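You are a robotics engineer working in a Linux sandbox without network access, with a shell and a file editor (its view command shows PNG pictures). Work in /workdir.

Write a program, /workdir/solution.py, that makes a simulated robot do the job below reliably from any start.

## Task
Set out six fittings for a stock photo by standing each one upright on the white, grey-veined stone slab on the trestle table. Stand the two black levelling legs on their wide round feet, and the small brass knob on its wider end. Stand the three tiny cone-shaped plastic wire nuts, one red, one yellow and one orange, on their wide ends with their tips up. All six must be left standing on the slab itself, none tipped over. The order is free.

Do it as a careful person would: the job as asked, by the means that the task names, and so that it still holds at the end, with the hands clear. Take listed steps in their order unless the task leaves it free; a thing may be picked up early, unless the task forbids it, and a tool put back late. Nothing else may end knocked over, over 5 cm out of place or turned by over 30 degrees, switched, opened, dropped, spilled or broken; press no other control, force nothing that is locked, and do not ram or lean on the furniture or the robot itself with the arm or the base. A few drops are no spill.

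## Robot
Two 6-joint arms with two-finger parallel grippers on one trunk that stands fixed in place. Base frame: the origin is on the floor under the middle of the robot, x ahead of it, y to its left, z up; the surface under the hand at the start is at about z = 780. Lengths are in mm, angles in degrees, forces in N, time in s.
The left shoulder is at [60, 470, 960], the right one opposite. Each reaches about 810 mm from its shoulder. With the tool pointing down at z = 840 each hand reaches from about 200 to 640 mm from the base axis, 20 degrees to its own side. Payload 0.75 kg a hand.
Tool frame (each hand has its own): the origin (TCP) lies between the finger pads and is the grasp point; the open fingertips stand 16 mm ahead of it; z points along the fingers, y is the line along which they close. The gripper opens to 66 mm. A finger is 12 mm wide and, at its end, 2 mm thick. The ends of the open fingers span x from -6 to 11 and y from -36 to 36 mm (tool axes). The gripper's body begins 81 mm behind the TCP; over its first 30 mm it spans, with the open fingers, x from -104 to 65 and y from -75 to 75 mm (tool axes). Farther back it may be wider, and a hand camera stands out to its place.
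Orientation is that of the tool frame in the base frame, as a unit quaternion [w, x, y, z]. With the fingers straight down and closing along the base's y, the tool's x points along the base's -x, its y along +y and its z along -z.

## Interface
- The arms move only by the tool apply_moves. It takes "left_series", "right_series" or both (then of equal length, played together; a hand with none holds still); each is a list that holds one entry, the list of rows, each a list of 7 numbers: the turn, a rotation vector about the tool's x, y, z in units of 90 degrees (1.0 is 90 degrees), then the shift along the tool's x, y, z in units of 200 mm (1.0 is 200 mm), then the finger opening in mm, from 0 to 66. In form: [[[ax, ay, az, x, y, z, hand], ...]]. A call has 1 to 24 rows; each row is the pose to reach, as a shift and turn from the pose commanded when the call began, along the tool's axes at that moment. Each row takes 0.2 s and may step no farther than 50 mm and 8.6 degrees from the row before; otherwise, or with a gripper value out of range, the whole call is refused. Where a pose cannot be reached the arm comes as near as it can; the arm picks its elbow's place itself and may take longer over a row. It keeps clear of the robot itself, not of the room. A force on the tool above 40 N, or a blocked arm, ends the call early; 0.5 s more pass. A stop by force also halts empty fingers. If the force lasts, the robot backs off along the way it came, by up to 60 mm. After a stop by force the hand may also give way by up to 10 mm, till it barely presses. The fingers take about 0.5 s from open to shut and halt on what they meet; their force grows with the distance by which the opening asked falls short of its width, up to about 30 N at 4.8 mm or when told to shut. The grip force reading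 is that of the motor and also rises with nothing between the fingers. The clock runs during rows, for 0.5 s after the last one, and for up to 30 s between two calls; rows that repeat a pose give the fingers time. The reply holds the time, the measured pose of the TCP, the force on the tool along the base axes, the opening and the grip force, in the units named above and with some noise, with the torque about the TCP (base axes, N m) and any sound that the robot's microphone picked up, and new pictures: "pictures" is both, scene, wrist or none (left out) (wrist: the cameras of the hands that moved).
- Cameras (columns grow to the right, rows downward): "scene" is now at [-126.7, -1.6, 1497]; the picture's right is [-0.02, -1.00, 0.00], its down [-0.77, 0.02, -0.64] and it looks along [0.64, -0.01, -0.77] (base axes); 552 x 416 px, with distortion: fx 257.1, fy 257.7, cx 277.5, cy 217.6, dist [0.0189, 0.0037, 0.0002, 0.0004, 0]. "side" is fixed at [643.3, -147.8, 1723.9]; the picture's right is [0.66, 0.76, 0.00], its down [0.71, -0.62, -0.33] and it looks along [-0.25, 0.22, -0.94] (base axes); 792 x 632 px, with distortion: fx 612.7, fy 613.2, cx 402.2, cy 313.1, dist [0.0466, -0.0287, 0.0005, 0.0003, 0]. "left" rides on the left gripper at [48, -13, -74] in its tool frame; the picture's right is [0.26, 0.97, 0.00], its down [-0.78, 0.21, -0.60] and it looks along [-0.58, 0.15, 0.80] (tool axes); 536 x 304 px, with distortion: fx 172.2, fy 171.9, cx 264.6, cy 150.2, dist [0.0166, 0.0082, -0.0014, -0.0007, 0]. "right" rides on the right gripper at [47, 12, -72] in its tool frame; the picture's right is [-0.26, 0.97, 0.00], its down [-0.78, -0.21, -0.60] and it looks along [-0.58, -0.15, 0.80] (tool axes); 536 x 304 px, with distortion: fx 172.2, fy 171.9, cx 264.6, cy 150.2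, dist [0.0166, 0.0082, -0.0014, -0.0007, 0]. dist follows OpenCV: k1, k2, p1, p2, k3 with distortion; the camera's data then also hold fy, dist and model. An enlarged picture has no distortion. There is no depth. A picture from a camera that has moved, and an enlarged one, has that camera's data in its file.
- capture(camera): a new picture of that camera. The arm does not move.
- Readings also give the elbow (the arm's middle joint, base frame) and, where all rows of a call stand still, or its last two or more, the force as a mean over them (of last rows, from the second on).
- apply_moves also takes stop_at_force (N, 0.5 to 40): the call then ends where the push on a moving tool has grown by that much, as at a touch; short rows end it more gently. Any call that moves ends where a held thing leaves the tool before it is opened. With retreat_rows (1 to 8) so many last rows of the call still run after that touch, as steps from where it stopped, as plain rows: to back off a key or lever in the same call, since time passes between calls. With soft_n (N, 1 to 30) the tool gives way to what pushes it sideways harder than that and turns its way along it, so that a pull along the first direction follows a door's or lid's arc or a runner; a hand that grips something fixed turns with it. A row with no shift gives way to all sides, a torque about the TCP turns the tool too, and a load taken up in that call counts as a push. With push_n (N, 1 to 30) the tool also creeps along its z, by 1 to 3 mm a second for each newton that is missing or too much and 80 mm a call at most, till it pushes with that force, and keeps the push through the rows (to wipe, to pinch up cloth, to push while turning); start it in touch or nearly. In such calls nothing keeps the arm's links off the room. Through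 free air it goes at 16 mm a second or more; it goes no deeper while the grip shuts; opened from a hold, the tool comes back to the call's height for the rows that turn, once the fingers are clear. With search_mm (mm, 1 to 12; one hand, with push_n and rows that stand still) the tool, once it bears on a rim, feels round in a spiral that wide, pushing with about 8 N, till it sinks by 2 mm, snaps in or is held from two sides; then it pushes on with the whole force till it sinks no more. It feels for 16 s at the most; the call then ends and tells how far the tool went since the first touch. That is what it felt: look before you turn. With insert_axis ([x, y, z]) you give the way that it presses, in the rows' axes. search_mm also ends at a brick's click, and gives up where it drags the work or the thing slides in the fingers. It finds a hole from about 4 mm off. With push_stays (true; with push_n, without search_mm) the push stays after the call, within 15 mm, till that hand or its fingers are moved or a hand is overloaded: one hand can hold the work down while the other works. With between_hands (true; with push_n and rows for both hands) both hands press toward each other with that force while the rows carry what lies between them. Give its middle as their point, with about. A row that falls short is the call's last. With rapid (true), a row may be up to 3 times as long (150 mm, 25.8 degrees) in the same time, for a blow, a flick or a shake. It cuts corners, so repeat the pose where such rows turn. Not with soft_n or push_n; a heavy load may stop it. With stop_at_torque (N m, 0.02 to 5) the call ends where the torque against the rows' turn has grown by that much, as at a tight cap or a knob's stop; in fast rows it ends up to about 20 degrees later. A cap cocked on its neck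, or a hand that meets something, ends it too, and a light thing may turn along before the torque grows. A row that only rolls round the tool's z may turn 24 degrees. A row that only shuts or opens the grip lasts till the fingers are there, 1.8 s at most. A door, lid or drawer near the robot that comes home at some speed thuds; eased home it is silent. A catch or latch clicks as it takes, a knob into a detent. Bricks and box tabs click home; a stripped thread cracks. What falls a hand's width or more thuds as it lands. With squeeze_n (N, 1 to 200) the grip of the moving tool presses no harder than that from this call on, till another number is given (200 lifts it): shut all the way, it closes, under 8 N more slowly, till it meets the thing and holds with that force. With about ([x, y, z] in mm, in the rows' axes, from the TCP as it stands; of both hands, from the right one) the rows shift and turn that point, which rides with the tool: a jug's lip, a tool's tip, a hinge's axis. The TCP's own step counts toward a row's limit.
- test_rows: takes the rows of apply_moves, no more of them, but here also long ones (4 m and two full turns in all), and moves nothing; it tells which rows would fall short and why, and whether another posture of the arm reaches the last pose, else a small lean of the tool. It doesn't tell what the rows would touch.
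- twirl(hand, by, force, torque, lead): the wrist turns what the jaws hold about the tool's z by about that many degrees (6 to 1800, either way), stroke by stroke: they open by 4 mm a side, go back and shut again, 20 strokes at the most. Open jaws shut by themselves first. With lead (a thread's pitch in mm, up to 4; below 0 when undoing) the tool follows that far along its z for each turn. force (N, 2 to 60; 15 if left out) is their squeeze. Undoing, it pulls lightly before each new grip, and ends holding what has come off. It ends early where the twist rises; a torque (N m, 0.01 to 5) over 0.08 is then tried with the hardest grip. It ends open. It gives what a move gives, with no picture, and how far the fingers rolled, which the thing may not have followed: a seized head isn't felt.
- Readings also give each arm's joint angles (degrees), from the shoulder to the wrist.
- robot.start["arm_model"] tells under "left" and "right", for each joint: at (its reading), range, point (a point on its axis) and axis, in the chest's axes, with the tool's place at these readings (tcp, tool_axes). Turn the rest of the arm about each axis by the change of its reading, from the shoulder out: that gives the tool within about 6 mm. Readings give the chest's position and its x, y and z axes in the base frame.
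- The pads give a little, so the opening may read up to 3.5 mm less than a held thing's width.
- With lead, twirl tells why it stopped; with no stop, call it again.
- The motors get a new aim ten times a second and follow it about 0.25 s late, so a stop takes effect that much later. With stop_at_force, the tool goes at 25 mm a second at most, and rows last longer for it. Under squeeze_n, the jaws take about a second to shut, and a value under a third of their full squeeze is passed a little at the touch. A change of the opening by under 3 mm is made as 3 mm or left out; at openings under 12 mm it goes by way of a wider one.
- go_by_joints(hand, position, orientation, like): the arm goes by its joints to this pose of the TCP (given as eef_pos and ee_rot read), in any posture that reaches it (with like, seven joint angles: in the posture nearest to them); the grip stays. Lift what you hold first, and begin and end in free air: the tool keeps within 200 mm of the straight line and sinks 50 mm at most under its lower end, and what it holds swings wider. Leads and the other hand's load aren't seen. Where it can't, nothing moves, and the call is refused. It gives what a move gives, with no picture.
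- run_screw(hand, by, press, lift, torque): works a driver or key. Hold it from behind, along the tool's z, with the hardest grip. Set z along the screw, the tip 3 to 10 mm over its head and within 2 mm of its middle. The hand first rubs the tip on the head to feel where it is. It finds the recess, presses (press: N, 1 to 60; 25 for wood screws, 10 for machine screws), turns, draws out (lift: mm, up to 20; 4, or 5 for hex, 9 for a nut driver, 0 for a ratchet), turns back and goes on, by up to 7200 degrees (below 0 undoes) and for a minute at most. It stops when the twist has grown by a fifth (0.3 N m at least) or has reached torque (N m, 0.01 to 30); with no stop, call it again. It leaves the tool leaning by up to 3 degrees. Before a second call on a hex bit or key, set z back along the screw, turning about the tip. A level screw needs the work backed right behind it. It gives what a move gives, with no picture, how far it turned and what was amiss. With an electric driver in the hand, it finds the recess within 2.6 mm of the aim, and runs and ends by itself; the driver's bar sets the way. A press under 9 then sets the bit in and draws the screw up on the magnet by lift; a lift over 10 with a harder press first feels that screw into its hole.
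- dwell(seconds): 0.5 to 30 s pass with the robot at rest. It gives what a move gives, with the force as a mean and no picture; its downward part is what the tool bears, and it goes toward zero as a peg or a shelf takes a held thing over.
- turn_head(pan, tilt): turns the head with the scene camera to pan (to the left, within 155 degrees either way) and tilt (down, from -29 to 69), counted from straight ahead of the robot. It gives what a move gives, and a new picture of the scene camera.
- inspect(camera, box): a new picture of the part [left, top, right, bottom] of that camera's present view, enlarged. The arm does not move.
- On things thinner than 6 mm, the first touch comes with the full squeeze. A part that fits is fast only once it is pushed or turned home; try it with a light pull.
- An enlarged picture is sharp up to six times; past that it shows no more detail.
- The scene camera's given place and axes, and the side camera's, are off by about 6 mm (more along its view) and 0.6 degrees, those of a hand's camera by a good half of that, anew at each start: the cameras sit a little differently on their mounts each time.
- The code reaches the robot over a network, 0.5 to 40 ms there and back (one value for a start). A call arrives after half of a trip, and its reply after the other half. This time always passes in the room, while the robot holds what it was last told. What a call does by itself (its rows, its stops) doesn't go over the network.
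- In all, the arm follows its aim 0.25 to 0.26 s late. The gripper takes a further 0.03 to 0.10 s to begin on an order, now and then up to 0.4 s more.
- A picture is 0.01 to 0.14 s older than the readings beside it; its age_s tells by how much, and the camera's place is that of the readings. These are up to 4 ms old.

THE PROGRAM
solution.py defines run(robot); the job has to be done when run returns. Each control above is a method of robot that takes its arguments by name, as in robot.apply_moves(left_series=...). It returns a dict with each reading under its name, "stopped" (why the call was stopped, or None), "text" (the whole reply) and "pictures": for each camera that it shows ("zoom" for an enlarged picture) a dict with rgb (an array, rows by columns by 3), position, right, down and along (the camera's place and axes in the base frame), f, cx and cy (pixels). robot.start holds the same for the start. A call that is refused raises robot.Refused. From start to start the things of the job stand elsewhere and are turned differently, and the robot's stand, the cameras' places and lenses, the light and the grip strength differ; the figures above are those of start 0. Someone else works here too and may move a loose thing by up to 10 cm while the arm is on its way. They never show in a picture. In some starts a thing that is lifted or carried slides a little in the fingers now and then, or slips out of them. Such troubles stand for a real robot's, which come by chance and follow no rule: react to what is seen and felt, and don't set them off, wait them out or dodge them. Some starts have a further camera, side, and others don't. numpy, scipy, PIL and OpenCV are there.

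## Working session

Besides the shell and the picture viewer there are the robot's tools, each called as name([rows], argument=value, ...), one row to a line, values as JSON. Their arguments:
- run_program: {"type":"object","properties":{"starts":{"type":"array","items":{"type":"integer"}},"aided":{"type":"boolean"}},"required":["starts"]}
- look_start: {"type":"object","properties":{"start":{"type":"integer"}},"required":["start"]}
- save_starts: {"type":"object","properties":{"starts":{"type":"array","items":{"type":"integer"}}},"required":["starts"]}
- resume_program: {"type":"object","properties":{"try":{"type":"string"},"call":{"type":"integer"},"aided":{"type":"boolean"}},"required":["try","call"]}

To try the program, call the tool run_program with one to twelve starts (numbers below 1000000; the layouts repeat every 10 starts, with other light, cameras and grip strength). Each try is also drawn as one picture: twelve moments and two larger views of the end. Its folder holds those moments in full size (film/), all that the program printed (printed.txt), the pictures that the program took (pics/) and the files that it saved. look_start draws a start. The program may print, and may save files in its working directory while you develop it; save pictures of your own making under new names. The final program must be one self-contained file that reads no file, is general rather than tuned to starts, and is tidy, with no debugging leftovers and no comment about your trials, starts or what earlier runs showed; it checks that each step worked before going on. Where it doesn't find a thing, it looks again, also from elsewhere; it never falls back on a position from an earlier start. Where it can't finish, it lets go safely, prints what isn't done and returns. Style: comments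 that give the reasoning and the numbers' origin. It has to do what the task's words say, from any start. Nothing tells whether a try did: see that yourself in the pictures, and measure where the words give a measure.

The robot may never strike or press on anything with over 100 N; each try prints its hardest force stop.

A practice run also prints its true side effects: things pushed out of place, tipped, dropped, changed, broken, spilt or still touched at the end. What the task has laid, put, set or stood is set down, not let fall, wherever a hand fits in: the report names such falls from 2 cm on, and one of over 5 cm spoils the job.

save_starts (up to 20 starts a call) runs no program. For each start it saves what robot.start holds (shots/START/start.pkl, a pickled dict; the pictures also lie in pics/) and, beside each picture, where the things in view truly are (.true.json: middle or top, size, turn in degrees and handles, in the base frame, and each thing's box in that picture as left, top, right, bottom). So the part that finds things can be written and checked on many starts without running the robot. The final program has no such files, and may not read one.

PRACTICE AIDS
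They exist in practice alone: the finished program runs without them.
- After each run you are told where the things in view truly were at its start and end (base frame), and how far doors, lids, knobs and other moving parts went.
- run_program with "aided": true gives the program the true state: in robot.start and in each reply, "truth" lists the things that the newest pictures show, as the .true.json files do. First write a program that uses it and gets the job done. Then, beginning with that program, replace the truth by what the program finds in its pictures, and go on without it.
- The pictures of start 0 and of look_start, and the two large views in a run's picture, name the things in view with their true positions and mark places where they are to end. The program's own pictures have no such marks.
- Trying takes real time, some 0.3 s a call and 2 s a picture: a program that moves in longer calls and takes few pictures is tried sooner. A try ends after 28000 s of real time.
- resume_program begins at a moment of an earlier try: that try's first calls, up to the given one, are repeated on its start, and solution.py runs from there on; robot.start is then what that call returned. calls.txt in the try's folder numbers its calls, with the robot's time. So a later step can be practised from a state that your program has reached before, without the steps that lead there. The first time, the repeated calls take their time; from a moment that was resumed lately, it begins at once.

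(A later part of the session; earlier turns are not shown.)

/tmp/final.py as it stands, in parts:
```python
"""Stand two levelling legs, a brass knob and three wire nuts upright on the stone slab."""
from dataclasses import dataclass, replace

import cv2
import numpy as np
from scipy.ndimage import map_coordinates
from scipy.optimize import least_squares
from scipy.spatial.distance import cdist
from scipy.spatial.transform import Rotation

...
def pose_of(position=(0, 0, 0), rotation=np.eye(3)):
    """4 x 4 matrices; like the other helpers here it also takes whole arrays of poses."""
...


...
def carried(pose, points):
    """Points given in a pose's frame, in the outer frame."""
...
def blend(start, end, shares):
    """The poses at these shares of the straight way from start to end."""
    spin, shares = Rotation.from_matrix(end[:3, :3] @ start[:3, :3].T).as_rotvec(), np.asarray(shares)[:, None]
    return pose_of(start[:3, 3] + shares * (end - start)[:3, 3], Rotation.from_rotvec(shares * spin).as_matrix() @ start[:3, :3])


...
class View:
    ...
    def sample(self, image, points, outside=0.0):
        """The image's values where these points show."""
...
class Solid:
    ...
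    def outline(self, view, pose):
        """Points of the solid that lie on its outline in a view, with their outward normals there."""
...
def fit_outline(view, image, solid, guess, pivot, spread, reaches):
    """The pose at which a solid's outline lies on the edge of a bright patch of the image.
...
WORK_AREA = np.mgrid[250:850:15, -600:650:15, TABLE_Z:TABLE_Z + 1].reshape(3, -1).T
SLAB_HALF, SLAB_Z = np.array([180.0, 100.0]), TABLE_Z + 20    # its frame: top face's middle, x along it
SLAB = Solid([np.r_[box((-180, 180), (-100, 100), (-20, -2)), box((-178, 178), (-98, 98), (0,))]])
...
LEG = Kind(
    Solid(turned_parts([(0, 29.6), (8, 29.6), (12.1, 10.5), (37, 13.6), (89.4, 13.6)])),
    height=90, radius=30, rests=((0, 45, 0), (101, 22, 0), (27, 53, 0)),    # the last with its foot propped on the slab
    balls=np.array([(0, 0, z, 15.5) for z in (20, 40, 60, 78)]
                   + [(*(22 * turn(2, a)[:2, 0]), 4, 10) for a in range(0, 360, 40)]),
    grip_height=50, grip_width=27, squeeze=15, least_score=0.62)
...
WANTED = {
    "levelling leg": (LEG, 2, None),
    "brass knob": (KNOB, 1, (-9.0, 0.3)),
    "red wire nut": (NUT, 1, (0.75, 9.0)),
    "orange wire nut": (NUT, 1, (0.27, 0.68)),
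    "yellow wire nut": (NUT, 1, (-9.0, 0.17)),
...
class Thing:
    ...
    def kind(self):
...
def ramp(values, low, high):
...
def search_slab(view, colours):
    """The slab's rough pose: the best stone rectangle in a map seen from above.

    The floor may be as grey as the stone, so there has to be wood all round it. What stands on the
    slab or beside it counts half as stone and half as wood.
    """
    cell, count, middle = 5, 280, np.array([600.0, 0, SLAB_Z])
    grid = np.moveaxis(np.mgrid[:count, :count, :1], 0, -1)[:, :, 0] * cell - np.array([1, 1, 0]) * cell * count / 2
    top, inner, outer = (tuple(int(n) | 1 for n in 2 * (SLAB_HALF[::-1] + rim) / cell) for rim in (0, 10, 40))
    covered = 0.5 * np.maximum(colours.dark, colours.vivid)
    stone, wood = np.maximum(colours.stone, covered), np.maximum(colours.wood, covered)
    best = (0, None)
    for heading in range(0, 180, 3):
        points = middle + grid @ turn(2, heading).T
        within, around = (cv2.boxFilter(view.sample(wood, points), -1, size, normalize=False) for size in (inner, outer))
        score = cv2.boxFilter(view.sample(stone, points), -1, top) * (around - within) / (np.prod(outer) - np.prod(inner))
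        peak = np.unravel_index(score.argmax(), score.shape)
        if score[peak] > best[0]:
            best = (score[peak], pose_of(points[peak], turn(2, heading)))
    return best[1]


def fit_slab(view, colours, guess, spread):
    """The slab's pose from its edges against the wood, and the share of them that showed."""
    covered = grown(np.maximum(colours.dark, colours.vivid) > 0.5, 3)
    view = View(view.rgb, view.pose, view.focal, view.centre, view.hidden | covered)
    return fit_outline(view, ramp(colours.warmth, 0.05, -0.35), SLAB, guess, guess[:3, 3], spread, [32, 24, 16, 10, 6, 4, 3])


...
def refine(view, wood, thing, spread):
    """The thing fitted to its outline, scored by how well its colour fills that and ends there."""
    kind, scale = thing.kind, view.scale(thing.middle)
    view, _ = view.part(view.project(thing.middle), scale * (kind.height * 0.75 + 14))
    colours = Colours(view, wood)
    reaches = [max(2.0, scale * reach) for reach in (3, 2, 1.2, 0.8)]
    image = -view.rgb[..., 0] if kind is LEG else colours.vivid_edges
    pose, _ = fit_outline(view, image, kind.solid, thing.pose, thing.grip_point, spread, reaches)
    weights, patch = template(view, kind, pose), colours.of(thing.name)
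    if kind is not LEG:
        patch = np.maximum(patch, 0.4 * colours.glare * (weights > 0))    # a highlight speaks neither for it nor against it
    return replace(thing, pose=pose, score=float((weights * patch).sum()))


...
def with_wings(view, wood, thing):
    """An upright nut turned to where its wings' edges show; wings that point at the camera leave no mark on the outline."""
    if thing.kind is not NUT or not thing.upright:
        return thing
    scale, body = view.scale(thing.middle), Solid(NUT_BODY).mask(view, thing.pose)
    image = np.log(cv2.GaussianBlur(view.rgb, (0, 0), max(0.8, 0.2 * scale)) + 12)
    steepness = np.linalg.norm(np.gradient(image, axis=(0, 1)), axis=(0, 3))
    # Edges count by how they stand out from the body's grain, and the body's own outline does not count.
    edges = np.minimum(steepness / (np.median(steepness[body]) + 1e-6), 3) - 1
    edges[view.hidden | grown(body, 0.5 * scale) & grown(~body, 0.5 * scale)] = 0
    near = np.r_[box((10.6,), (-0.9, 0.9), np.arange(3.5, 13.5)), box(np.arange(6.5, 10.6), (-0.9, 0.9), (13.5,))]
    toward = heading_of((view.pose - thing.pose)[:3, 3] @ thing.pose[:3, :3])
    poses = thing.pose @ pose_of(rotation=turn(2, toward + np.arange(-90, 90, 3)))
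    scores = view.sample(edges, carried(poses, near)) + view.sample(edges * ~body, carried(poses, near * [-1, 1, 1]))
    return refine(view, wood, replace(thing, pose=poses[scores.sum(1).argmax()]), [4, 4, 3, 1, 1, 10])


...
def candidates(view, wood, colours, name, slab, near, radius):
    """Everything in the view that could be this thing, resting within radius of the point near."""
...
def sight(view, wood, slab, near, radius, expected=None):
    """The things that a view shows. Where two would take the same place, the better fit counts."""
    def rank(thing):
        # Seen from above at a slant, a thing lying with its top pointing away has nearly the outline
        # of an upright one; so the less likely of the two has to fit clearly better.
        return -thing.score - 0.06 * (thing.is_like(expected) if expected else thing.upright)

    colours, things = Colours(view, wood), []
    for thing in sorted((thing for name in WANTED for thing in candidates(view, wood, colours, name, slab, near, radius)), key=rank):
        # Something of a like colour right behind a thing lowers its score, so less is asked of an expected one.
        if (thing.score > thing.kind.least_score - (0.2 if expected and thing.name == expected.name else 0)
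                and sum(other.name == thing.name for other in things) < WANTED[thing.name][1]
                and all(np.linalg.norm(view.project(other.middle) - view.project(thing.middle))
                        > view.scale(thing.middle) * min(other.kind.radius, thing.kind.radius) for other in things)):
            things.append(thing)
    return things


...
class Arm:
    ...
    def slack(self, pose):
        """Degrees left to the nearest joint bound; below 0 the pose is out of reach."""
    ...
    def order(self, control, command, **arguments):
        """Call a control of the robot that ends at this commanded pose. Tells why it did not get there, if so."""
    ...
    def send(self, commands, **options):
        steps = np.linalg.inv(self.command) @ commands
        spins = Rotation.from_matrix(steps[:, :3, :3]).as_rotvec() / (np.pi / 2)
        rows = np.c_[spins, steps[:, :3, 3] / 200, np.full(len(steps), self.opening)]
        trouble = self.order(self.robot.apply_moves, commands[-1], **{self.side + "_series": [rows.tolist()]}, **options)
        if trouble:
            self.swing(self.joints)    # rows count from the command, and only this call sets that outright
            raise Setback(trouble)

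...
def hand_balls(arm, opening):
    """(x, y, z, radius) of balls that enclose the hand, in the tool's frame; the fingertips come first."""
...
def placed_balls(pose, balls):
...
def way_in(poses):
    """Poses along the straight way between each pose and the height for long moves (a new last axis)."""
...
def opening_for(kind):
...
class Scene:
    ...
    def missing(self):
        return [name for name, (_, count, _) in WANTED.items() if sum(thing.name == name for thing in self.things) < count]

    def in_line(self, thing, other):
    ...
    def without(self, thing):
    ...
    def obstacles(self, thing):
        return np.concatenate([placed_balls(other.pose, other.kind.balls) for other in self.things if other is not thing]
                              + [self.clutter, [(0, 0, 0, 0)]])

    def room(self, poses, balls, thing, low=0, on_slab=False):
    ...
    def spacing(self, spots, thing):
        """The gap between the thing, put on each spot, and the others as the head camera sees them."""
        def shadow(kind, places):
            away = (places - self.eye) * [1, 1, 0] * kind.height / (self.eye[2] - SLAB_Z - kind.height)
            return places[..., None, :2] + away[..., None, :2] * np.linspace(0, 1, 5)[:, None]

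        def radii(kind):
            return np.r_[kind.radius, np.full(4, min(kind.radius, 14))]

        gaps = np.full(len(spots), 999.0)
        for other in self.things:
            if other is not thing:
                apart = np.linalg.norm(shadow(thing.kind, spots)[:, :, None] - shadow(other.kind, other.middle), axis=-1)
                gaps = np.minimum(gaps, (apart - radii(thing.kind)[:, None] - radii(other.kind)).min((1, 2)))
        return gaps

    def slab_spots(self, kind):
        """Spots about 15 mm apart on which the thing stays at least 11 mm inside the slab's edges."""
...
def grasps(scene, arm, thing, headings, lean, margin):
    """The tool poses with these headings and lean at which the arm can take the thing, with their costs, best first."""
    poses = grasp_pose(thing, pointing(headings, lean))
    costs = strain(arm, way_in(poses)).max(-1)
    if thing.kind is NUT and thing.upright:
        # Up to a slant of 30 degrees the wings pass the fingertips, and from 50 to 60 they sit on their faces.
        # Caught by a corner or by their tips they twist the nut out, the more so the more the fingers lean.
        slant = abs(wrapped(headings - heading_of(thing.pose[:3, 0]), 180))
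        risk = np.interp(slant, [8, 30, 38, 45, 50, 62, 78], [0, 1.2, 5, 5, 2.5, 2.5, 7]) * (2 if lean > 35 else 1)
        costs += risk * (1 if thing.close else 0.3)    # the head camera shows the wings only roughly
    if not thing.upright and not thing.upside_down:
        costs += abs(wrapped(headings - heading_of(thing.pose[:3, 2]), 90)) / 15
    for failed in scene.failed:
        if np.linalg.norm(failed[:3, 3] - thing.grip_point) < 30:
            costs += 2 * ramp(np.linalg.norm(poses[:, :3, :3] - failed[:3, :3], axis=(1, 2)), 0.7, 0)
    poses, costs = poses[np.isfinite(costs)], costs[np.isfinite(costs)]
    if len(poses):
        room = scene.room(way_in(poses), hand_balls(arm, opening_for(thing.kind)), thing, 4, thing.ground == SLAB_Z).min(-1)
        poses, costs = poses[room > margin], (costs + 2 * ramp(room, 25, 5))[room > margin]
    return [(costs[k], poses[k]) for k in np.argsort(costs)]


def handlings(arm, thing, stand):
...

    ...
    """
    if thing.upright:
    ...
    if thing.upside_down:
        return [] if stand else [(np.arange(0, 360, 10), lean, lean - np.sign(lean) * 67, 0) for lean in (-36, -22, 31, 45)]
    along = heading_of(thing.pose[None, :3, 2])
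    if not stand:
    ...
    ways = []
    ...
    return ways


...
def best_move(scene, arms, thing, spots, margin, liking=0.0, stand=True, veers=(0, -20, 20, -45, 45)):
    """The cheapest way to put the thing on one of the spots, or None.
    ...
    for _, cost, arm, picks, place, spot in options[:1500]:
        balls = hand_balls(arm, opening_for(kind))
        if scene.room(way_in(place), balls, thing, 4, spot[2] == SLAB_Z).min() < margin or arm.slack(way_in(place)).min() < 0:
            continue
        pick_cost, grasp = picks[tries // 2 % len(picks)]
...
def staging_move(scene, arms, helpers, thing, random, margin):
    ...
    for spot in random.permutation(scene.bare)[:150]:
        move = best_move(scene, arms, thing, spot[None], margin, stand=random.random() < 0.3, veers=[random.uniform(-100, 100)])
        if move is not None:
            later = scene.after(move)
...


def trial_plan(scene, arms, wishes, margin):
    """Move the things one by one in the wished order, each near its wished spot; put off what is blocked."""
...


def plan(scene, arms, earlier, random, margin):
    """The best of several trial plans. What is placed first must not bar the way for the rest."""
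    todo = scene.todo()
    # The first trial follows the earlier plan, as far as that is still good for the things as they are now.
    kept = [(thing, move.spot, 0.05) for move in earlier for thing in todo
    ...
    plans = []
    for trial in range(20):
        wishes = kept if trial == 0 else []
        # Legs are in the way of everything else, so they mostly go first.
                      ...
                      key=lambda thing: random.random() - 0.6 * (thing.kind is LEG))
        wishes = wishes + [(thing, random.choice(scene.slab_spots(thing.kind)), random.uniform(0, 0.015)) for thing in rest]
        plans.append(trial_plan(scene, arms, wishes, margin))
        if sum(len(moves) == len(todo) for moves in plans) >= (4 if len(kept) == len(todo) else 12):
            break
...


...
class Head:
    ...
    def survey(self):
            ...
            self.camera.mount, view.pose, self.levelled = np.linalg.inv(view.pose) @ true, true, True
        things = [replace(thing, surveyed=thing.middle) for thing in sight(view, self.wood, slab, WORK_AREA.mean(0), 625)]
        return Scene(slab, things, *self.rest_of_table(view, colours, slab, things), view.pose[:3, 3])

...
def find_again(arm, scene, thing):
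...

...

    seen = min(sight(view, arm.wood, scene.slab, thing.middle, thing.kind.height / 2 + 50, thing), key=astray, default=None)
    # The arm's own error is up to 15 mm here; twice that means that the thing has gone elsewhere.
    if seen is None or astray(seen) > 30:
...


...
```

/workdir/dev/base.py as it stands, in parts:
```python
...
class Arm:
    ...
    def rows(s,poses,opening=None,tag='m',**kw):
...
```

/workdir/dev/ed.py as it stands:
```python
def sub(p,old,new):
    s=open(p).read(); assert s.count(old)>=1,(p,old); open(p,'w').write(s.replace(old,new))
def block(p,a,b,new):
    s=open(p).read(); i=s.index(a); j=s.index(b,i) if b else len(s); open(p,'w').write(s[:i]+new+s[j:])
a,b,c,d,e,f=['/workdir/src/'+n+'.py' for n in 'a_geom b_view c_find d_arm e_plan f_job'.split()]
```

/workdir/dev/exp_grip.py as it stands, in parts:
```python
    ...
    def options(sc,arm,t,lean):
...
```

```bash
cd /workdir && cp -r src /tmp/src_030 && PYTHONPATH=dev python3 - <<'E'
from ed import *
sub(a,'''"""Stand two levelling legs, a brass knob and three wire nuts upright on the stone slab."""
''','''"""Stand two levelling legs, a brass knob and three wire nuts upright on the stone slab.

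The job goes in rounds. Each round surveys the table with the head camera, plans the remaining moves
and makes the first of them. The arms' readings are too far off to hit a 15 mm cone, so the hand
camera guides each grip and watches what is carried. Whatever goes wrong ends the round: the hand
puts down what it holds and the next round starts from what is then seen, fallen things included.
Lengths are in mm, angles in degrees and forces in N.
"""
''')
sub(a,'''    return pose_of(start[:3, 3] + shares * (end - start)[:3, 3], Rotation.from_rotvec(shares * spin).as_matrix() @ start[:3, :3])
''','''    axes = Rotation.from_rotvec(shares * spin).as_matrix() @ start[:3, :3]
    return pose_of(start[:3, 3] + shares * (end - start)[:3, 3], axes)
''')
sub(c,'''        within, around = (cv2.boxFilter(view.sample(wood, points), -1, size, normalize=False) for size in (inner, outer))
        score = cv2.boxFilter(view.sample(stone, points), -1, top) * (around - within) / (np.prod(outer) - np.prod(inner))
''','''        stone_map, wood_map = view.sample(stone, points), view.sample(wood, points)
        within, around = (cv2.boxFilter(wood_map, -1, size, normalize=False) for size in (inner, outer))
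        score = cv2.boxFilter(stone_map, -1, top) * (around - within) / (np.prod(outer) - np.prod(inner))
''')
sub(c,'''    return fit_outline(view, ramp(colours.warmth, 0.05, -0.35), SLAB, guess, guess[:3, 3], spread, [32, 24, 16, 10, 6, 4, 3])
''','''    pallor = ramp(colours.warmth, 0.05, -0.35)
    return fit_outline(view, pallor, SLAB, guess, guess[:3, 3], spread, [32, 24, 16, 10, 6, 4, 3])
''')
sub(c,'''    if kind is not LEG:
        patch = np.maximum(patch, 0.4 * colours.glare * (weights > 0))    # a highlight speaks neither for it nor against it
''','''    if kind is not LEG:    # a highlight speaks neither for it nor against it
        patch = np.maximum(patch, 0.4 * colours.glare * (weights > 0))
''')
sub(c,'''    """An upright nut turned to where its wings' edges show; wings that point at the camera leave no mark on the outline."""
''','''    """An upright nut turned to where its wings' edges show; its outline misses wings that point at the camera."""
''')
sub(c,'''    for thing in sorted((thing for name in WANTED for thing in candidates(view, wood, colours, name, slab, near, radius)), key=rank):
''','''    found = [thing for name in WANTED for thing in candidates(view, wood, colours, name, slab, near, radius)]
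    for thing in sorted(found, key=rank):
''')
sub(d,'''        trouble = self.order(self.robot.apply_moves, commands[-1], **{self.side + "_series": [rows.tolist()]}, **options)
''','''        options[self.side + "_series"] = [rows.tolist()]
        trouble = self.order(self.robot.apply_moves, commands[-1], **options)
''')
sub(e,'''        return [name for name, (_, count, _) in WANTED.items() if sum(thing.name == name for thing in self.things) < count]
''','''        names = [thing.name for thing in self.things]
        return [name for name, (_, count, _) in WANTED.items() if names.count(name) < count]
''')
sub(e,'''        return np.concatenate([placed_balls(other.pose, other.kind.balls) for other in self.things if other is not thing]
                              + [self.clutter, [(0, 0, 0, 0)]])
''','''        others = [placed_balls(other.pose, other.kind.balls) for other in self.things if other is not thing]
        return np.concatenate(others + [self.clutter])
''')
sub(e,'''        for other in self.things:
            if other is not thing:
                apart = np.linalg.norm(shadow(thing.kind, spots)[:, :, None] - shadow(other.kind, other.middle), axis=-1)
                gaps = np.minimum(gaps, (apart - radii(thing.kind)[:, None] - radii(other.kind)).min((1, 2)))
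''','''        for other in self.without(thing).things:
            apart = np.linalg.norm(shadow(thing.kind, spots)[:, :, None] - shadow(other.kind, other.middle), axis=-1)
            gaps = np.minimum(gaps, (apart - radii(thing.kind)[:, None] - radii(other.kind)).min((1, 2)))
''')
sub(e,'''        room = scene.room(way_in(poses), hand_balls(arm, opening_for(thing.kind)), thing, 4, thing.ground == SLAB_Z).min(-1)
''','''        balls = hand_balls(arm, opening_for(thing.kind))
        room = scene.room(way_in(poses), balls, thing, 4, thing.ground == SLAB_Z).min(-1)
''')
sub(e,'''        return [] if stand else [(np.arange(0, 360, 10), lean, lean - np.sign(lean) * 67, 0) for lean in (-36, -22, 31, 45)]
''','''        leans = () if stand else (-36, -22, 31, 45)
        return [(np.arange(0, 360, 10), lean, lean - np.sign(lean) * 67, 0) for lean in leans]
''')
sub(e,'''        balls = hand_balls(arm, opening_for(kind))
        if scene.room(way_in(place), balls, thing, 4, spot[2] == SLAB_Z).min() < margin or arm.slack(way_in(place)).min() < 0:
''','''        way_out, balls = way_in(place), hand_balls(arm, opening_for(kind))
        if scene.room(way_out, balls, thing, 4, spot[2] == SLAB_Z).min() < margin or arm.slack(way_out).min() < 0:
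''')
sub(e,'''        move = best_move(scene, arms, thing, spot[None], margin, stand=random.random() < 0.3, veers=[random.uniform(-100, 100)])
''','''        stand, veer = random.random() < 0.3, random.uniform(-100, 100)
        move = best_move(scene, arms, thing, spot[None], margin, stand=stand, veers=[veer])
''')
sub(e,'''        wishes = wishes + [(thing, random.choice(scene.slab_spots(thing.kind)), random.uniform(0, 0.015)) for thing in rest]
        plans.append(trial_plan(scene, arms, wishes, margin))
''','''        drawn = [(thing, random.choice(scene.slab_spots(thing.kind)), random.uniform(0, 0.015)) for thing in rest]
        plans.append(draft_plan(scene, arms, wishes + drawn, margin))
''')
sub(e,'def trial_plan','def draft_plan')
sub(e,'The best of several trial plans.','The best of several drafts.')
sub(e,'# The first trial follows','# The first draft follows')
sub(e,'for trial in range(20):\n        wishes = kept if trial == 0 else []','for draft in range(20):\n        wishes = kept if draft == 0 else []')
sub(f,'''        things = [replace(thing, surveyed=thing.middle) for thing in sight(view, self.wood, slab, WORK_AREA.mean(0), 625)]
''','''        things = sight(view, self.wood, slab, WORK_AREA.mean(0), 625)
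        things = [replace(thing, surveyed=thing.middle) for thing in things]
''')
sub(f,'''    seen = min(sight(view, arm.wood, scene.slab, thing.middle, thing.kind.height / 2 + 50, thing), key=astray, default=None)
''','''    found = sight(view, arm.wood, scene.slab, thing.middle, thing.kind.height / 2 + 50, thing)
    seen = min(found, key=astray, default=None)
''')
E
cat src/*.py > /tmp/final.py; awk '{ if (length($0)>120) print FILENAME": "FNR": "length($0) }' /tmp/final.py; grep -niE "trial|start [0-9]|debug|earlier run|truth|open\(|pickle" /tmp/final.py; grep -n "trial_plan\|Scene(" dev/*.py | head; sed -n 1,40p dev/t_cases.py
```

```text
dev/t_122.py:6:        row.append(Scene(e['slab'],T,e['clutter'],e['bare'],cv2.convexHull(np.array(sup,np.float32)[:,:2].copy()),e['view'][1][:3,3]))
dev/t_lying.py:13:                row.append(Scene(e['slab'],T,e['clutter'],e['bare'],cv2.convexHull(np.array(sup,np.float32)[:,:2].copy()),e['view'][1][:3,3]))
dev/t_plan.py:8:    return Scene(pose_of(np.r_[c[:2],800],turn(2,yaw%180)),[Thing(N[k],pose_of(np.r_[c[:2],780],turn(2,y))) for k,c,y in T if k!='slab'],np.zeros((0,4)),np.zeros((0,3)),cv2.convexHull(np.array([c[:2] for _,c,_ in T]+list(slab_corners(s)[:,:2]),np.float32)),np.array([-127,0,1497.]))
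"""python3 t_cases.py MODE N : whole-job planning after one thing is disturbed"""
from t_lying import *
import collections
mode=sys.argv[1]
def make(seed):
    rng=np.random.default_rng(seed); row=SC[seed%10]
    while True:
        sc=row[rng.integers(len(row))]; todo=sc.todo()
        if mode=='prop': todo=[t for t in todo if t.kind is LEG]
        if mode=='leg': todo=[t for t in todo if t.kind is LEG]
        if mode=='inv': todo=[t for t in todo if t.kind is KNOB]
        if not todo: continue
        t=todo[rng.integers(len(todo))]
        if mode=='moved':
            a=rng.uniform(0,360); p=t.middle+turn(2,a)[:,0]*rng.uniform(40,100)
            if inside_by(sc.slab,p)>-t.kind.radius-5 or depth_in(sc.table,p[None])[0]<-45: continue
            if len(sc.clutter) and np.linalg.norm(sc.clutter[:,:2]-p[:2],axis=1).min()<t.kind.radius+15: continue
            new=Thing(t.name,pose_of(np.r_[p[:2],TABLE_Z],t.pose[:3,:3]))
        elif mode in('lie','leg'):
            if mode=='lie' and (t.kind is LEG or any(o.kind is LEG for o in todo) and rng.random()<0.8): continue
            goal=rng.choice(sc.slab_spots(t.kind)); f=0 if rng.random()<0.3 else rng.random()
            p=t.middle*(1-f)+goal*f+np.r_[rng.normal(0,20,2),0]
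            if abs(inside_by(sc.slab,p))<t.kind.height/2+3 or depth_in(sc.table,p[None])[0]<-40: continue
            new=Thing(t.name,shifted(rng.choice(resting_poses(t.kind,t.kind.rests[1 if t.kind is LEG else rng.integers(1,3)])),np.r_[p[:2],SLAB_Z if inside_by(sc.slab,p)>0 else TABLE_Z]))
            if any(np.linalg.norm((o.middle-p)[:2])<o.kind.radius+t.kind.height/2+8 for o in sc.things if o is not t): continue
        else:
            goal=rng.choice(sc.slab_spots(t.kind)); P=t.middle+np.linspace(0,1,200)[:,None]*(goal-t.middle)
            p=P[np.argmin(abs(inside_by(sc.slab,P)+(rng.uniform(10,25) if mode=='prop' else rng.uniform(20,45))))]
            out=-np.array([inside_by(sc.slab,p+d)-inside_by(sc.slab,p) for d in np.eye(3)])
            if mode=='prop':
                tilt=rng.uniform(20,32); new=Thing(t.name,pose_of(np.r_[p[:2],TABLE_Z+29.6*np.sin(np.radians(tilt))],turn(2,heading_of(out))@turn(1,tilt)))
            else: new=Thing(t.name,shifted(resting_poses(KNOB,KNOB.rests[3])[0],np.r_[p[:2],TABLE_Z]))
        if any(np.linalg.norm((o.middle-new.middle)[:2])<o.kind.radius+t.kind.radius+(20 if mode in('prop','inv') else 3) for o in sc.things if o is not t): continue
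        return replace(sc,things=sc.without(t).things+[new]),new,rng
def whole(seed):
    sc,new,rng=make(seed); t0=time.time(); staged=0; worst=12
    job=Job.__new__(Job); job.arms=arms; job.moves=[]; job.random=rng
    for _ in range(14):
        if not sc.todo(): return seed,'ok',staged,worst,new,time.time()-t0
        job.scene=sc; ch=job.next_move() or job.next_move()
```

```bash
cd /workdir/dev && export OMP_NUM_THREADS=1; timeout 250 python3 t_cases.py moved 10 2>&1 | tail -4; timeout 250 python3 t_cases.py inv 4 2>&1 | tail -4; cd /workdir && cat src/*.py > solution.py && python3 -c "import solution" && md5sum solution.py && wc -l solution.py && tail -22 solution.py
```

```text
moved Counter({('ok', 0, 12): 10}) max time 4.0
inv Counter({('ok', 1, 12): 4}) max time 6.7
b243d101c4c0deeb38500b8d21f411b9  solution.py
1566 solution.py


def run(robot):
    job = Job(robot)
    for arm in job.arms:
        arm.find_camera()
    job.head.turn(0, 48)
    idle = 0
    for _ in range(30):    # nine rounds are enough when nothing goes wrong
        try:
            if not job.step():
                idle += 1
                if idle == 2 or not job.undone():
                    break
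        except Exception as setback:    # whatever it was, the next round begins by letting go and surveying
            print(setback)
    for arm in job.arms:
        try:
            withdraw(arm)
        except Setback as setback:
            print(setback)
    print("Not done: " + "; ".join(job.undone()) if job.undone() else "All six fittings stand on the slab.")
```

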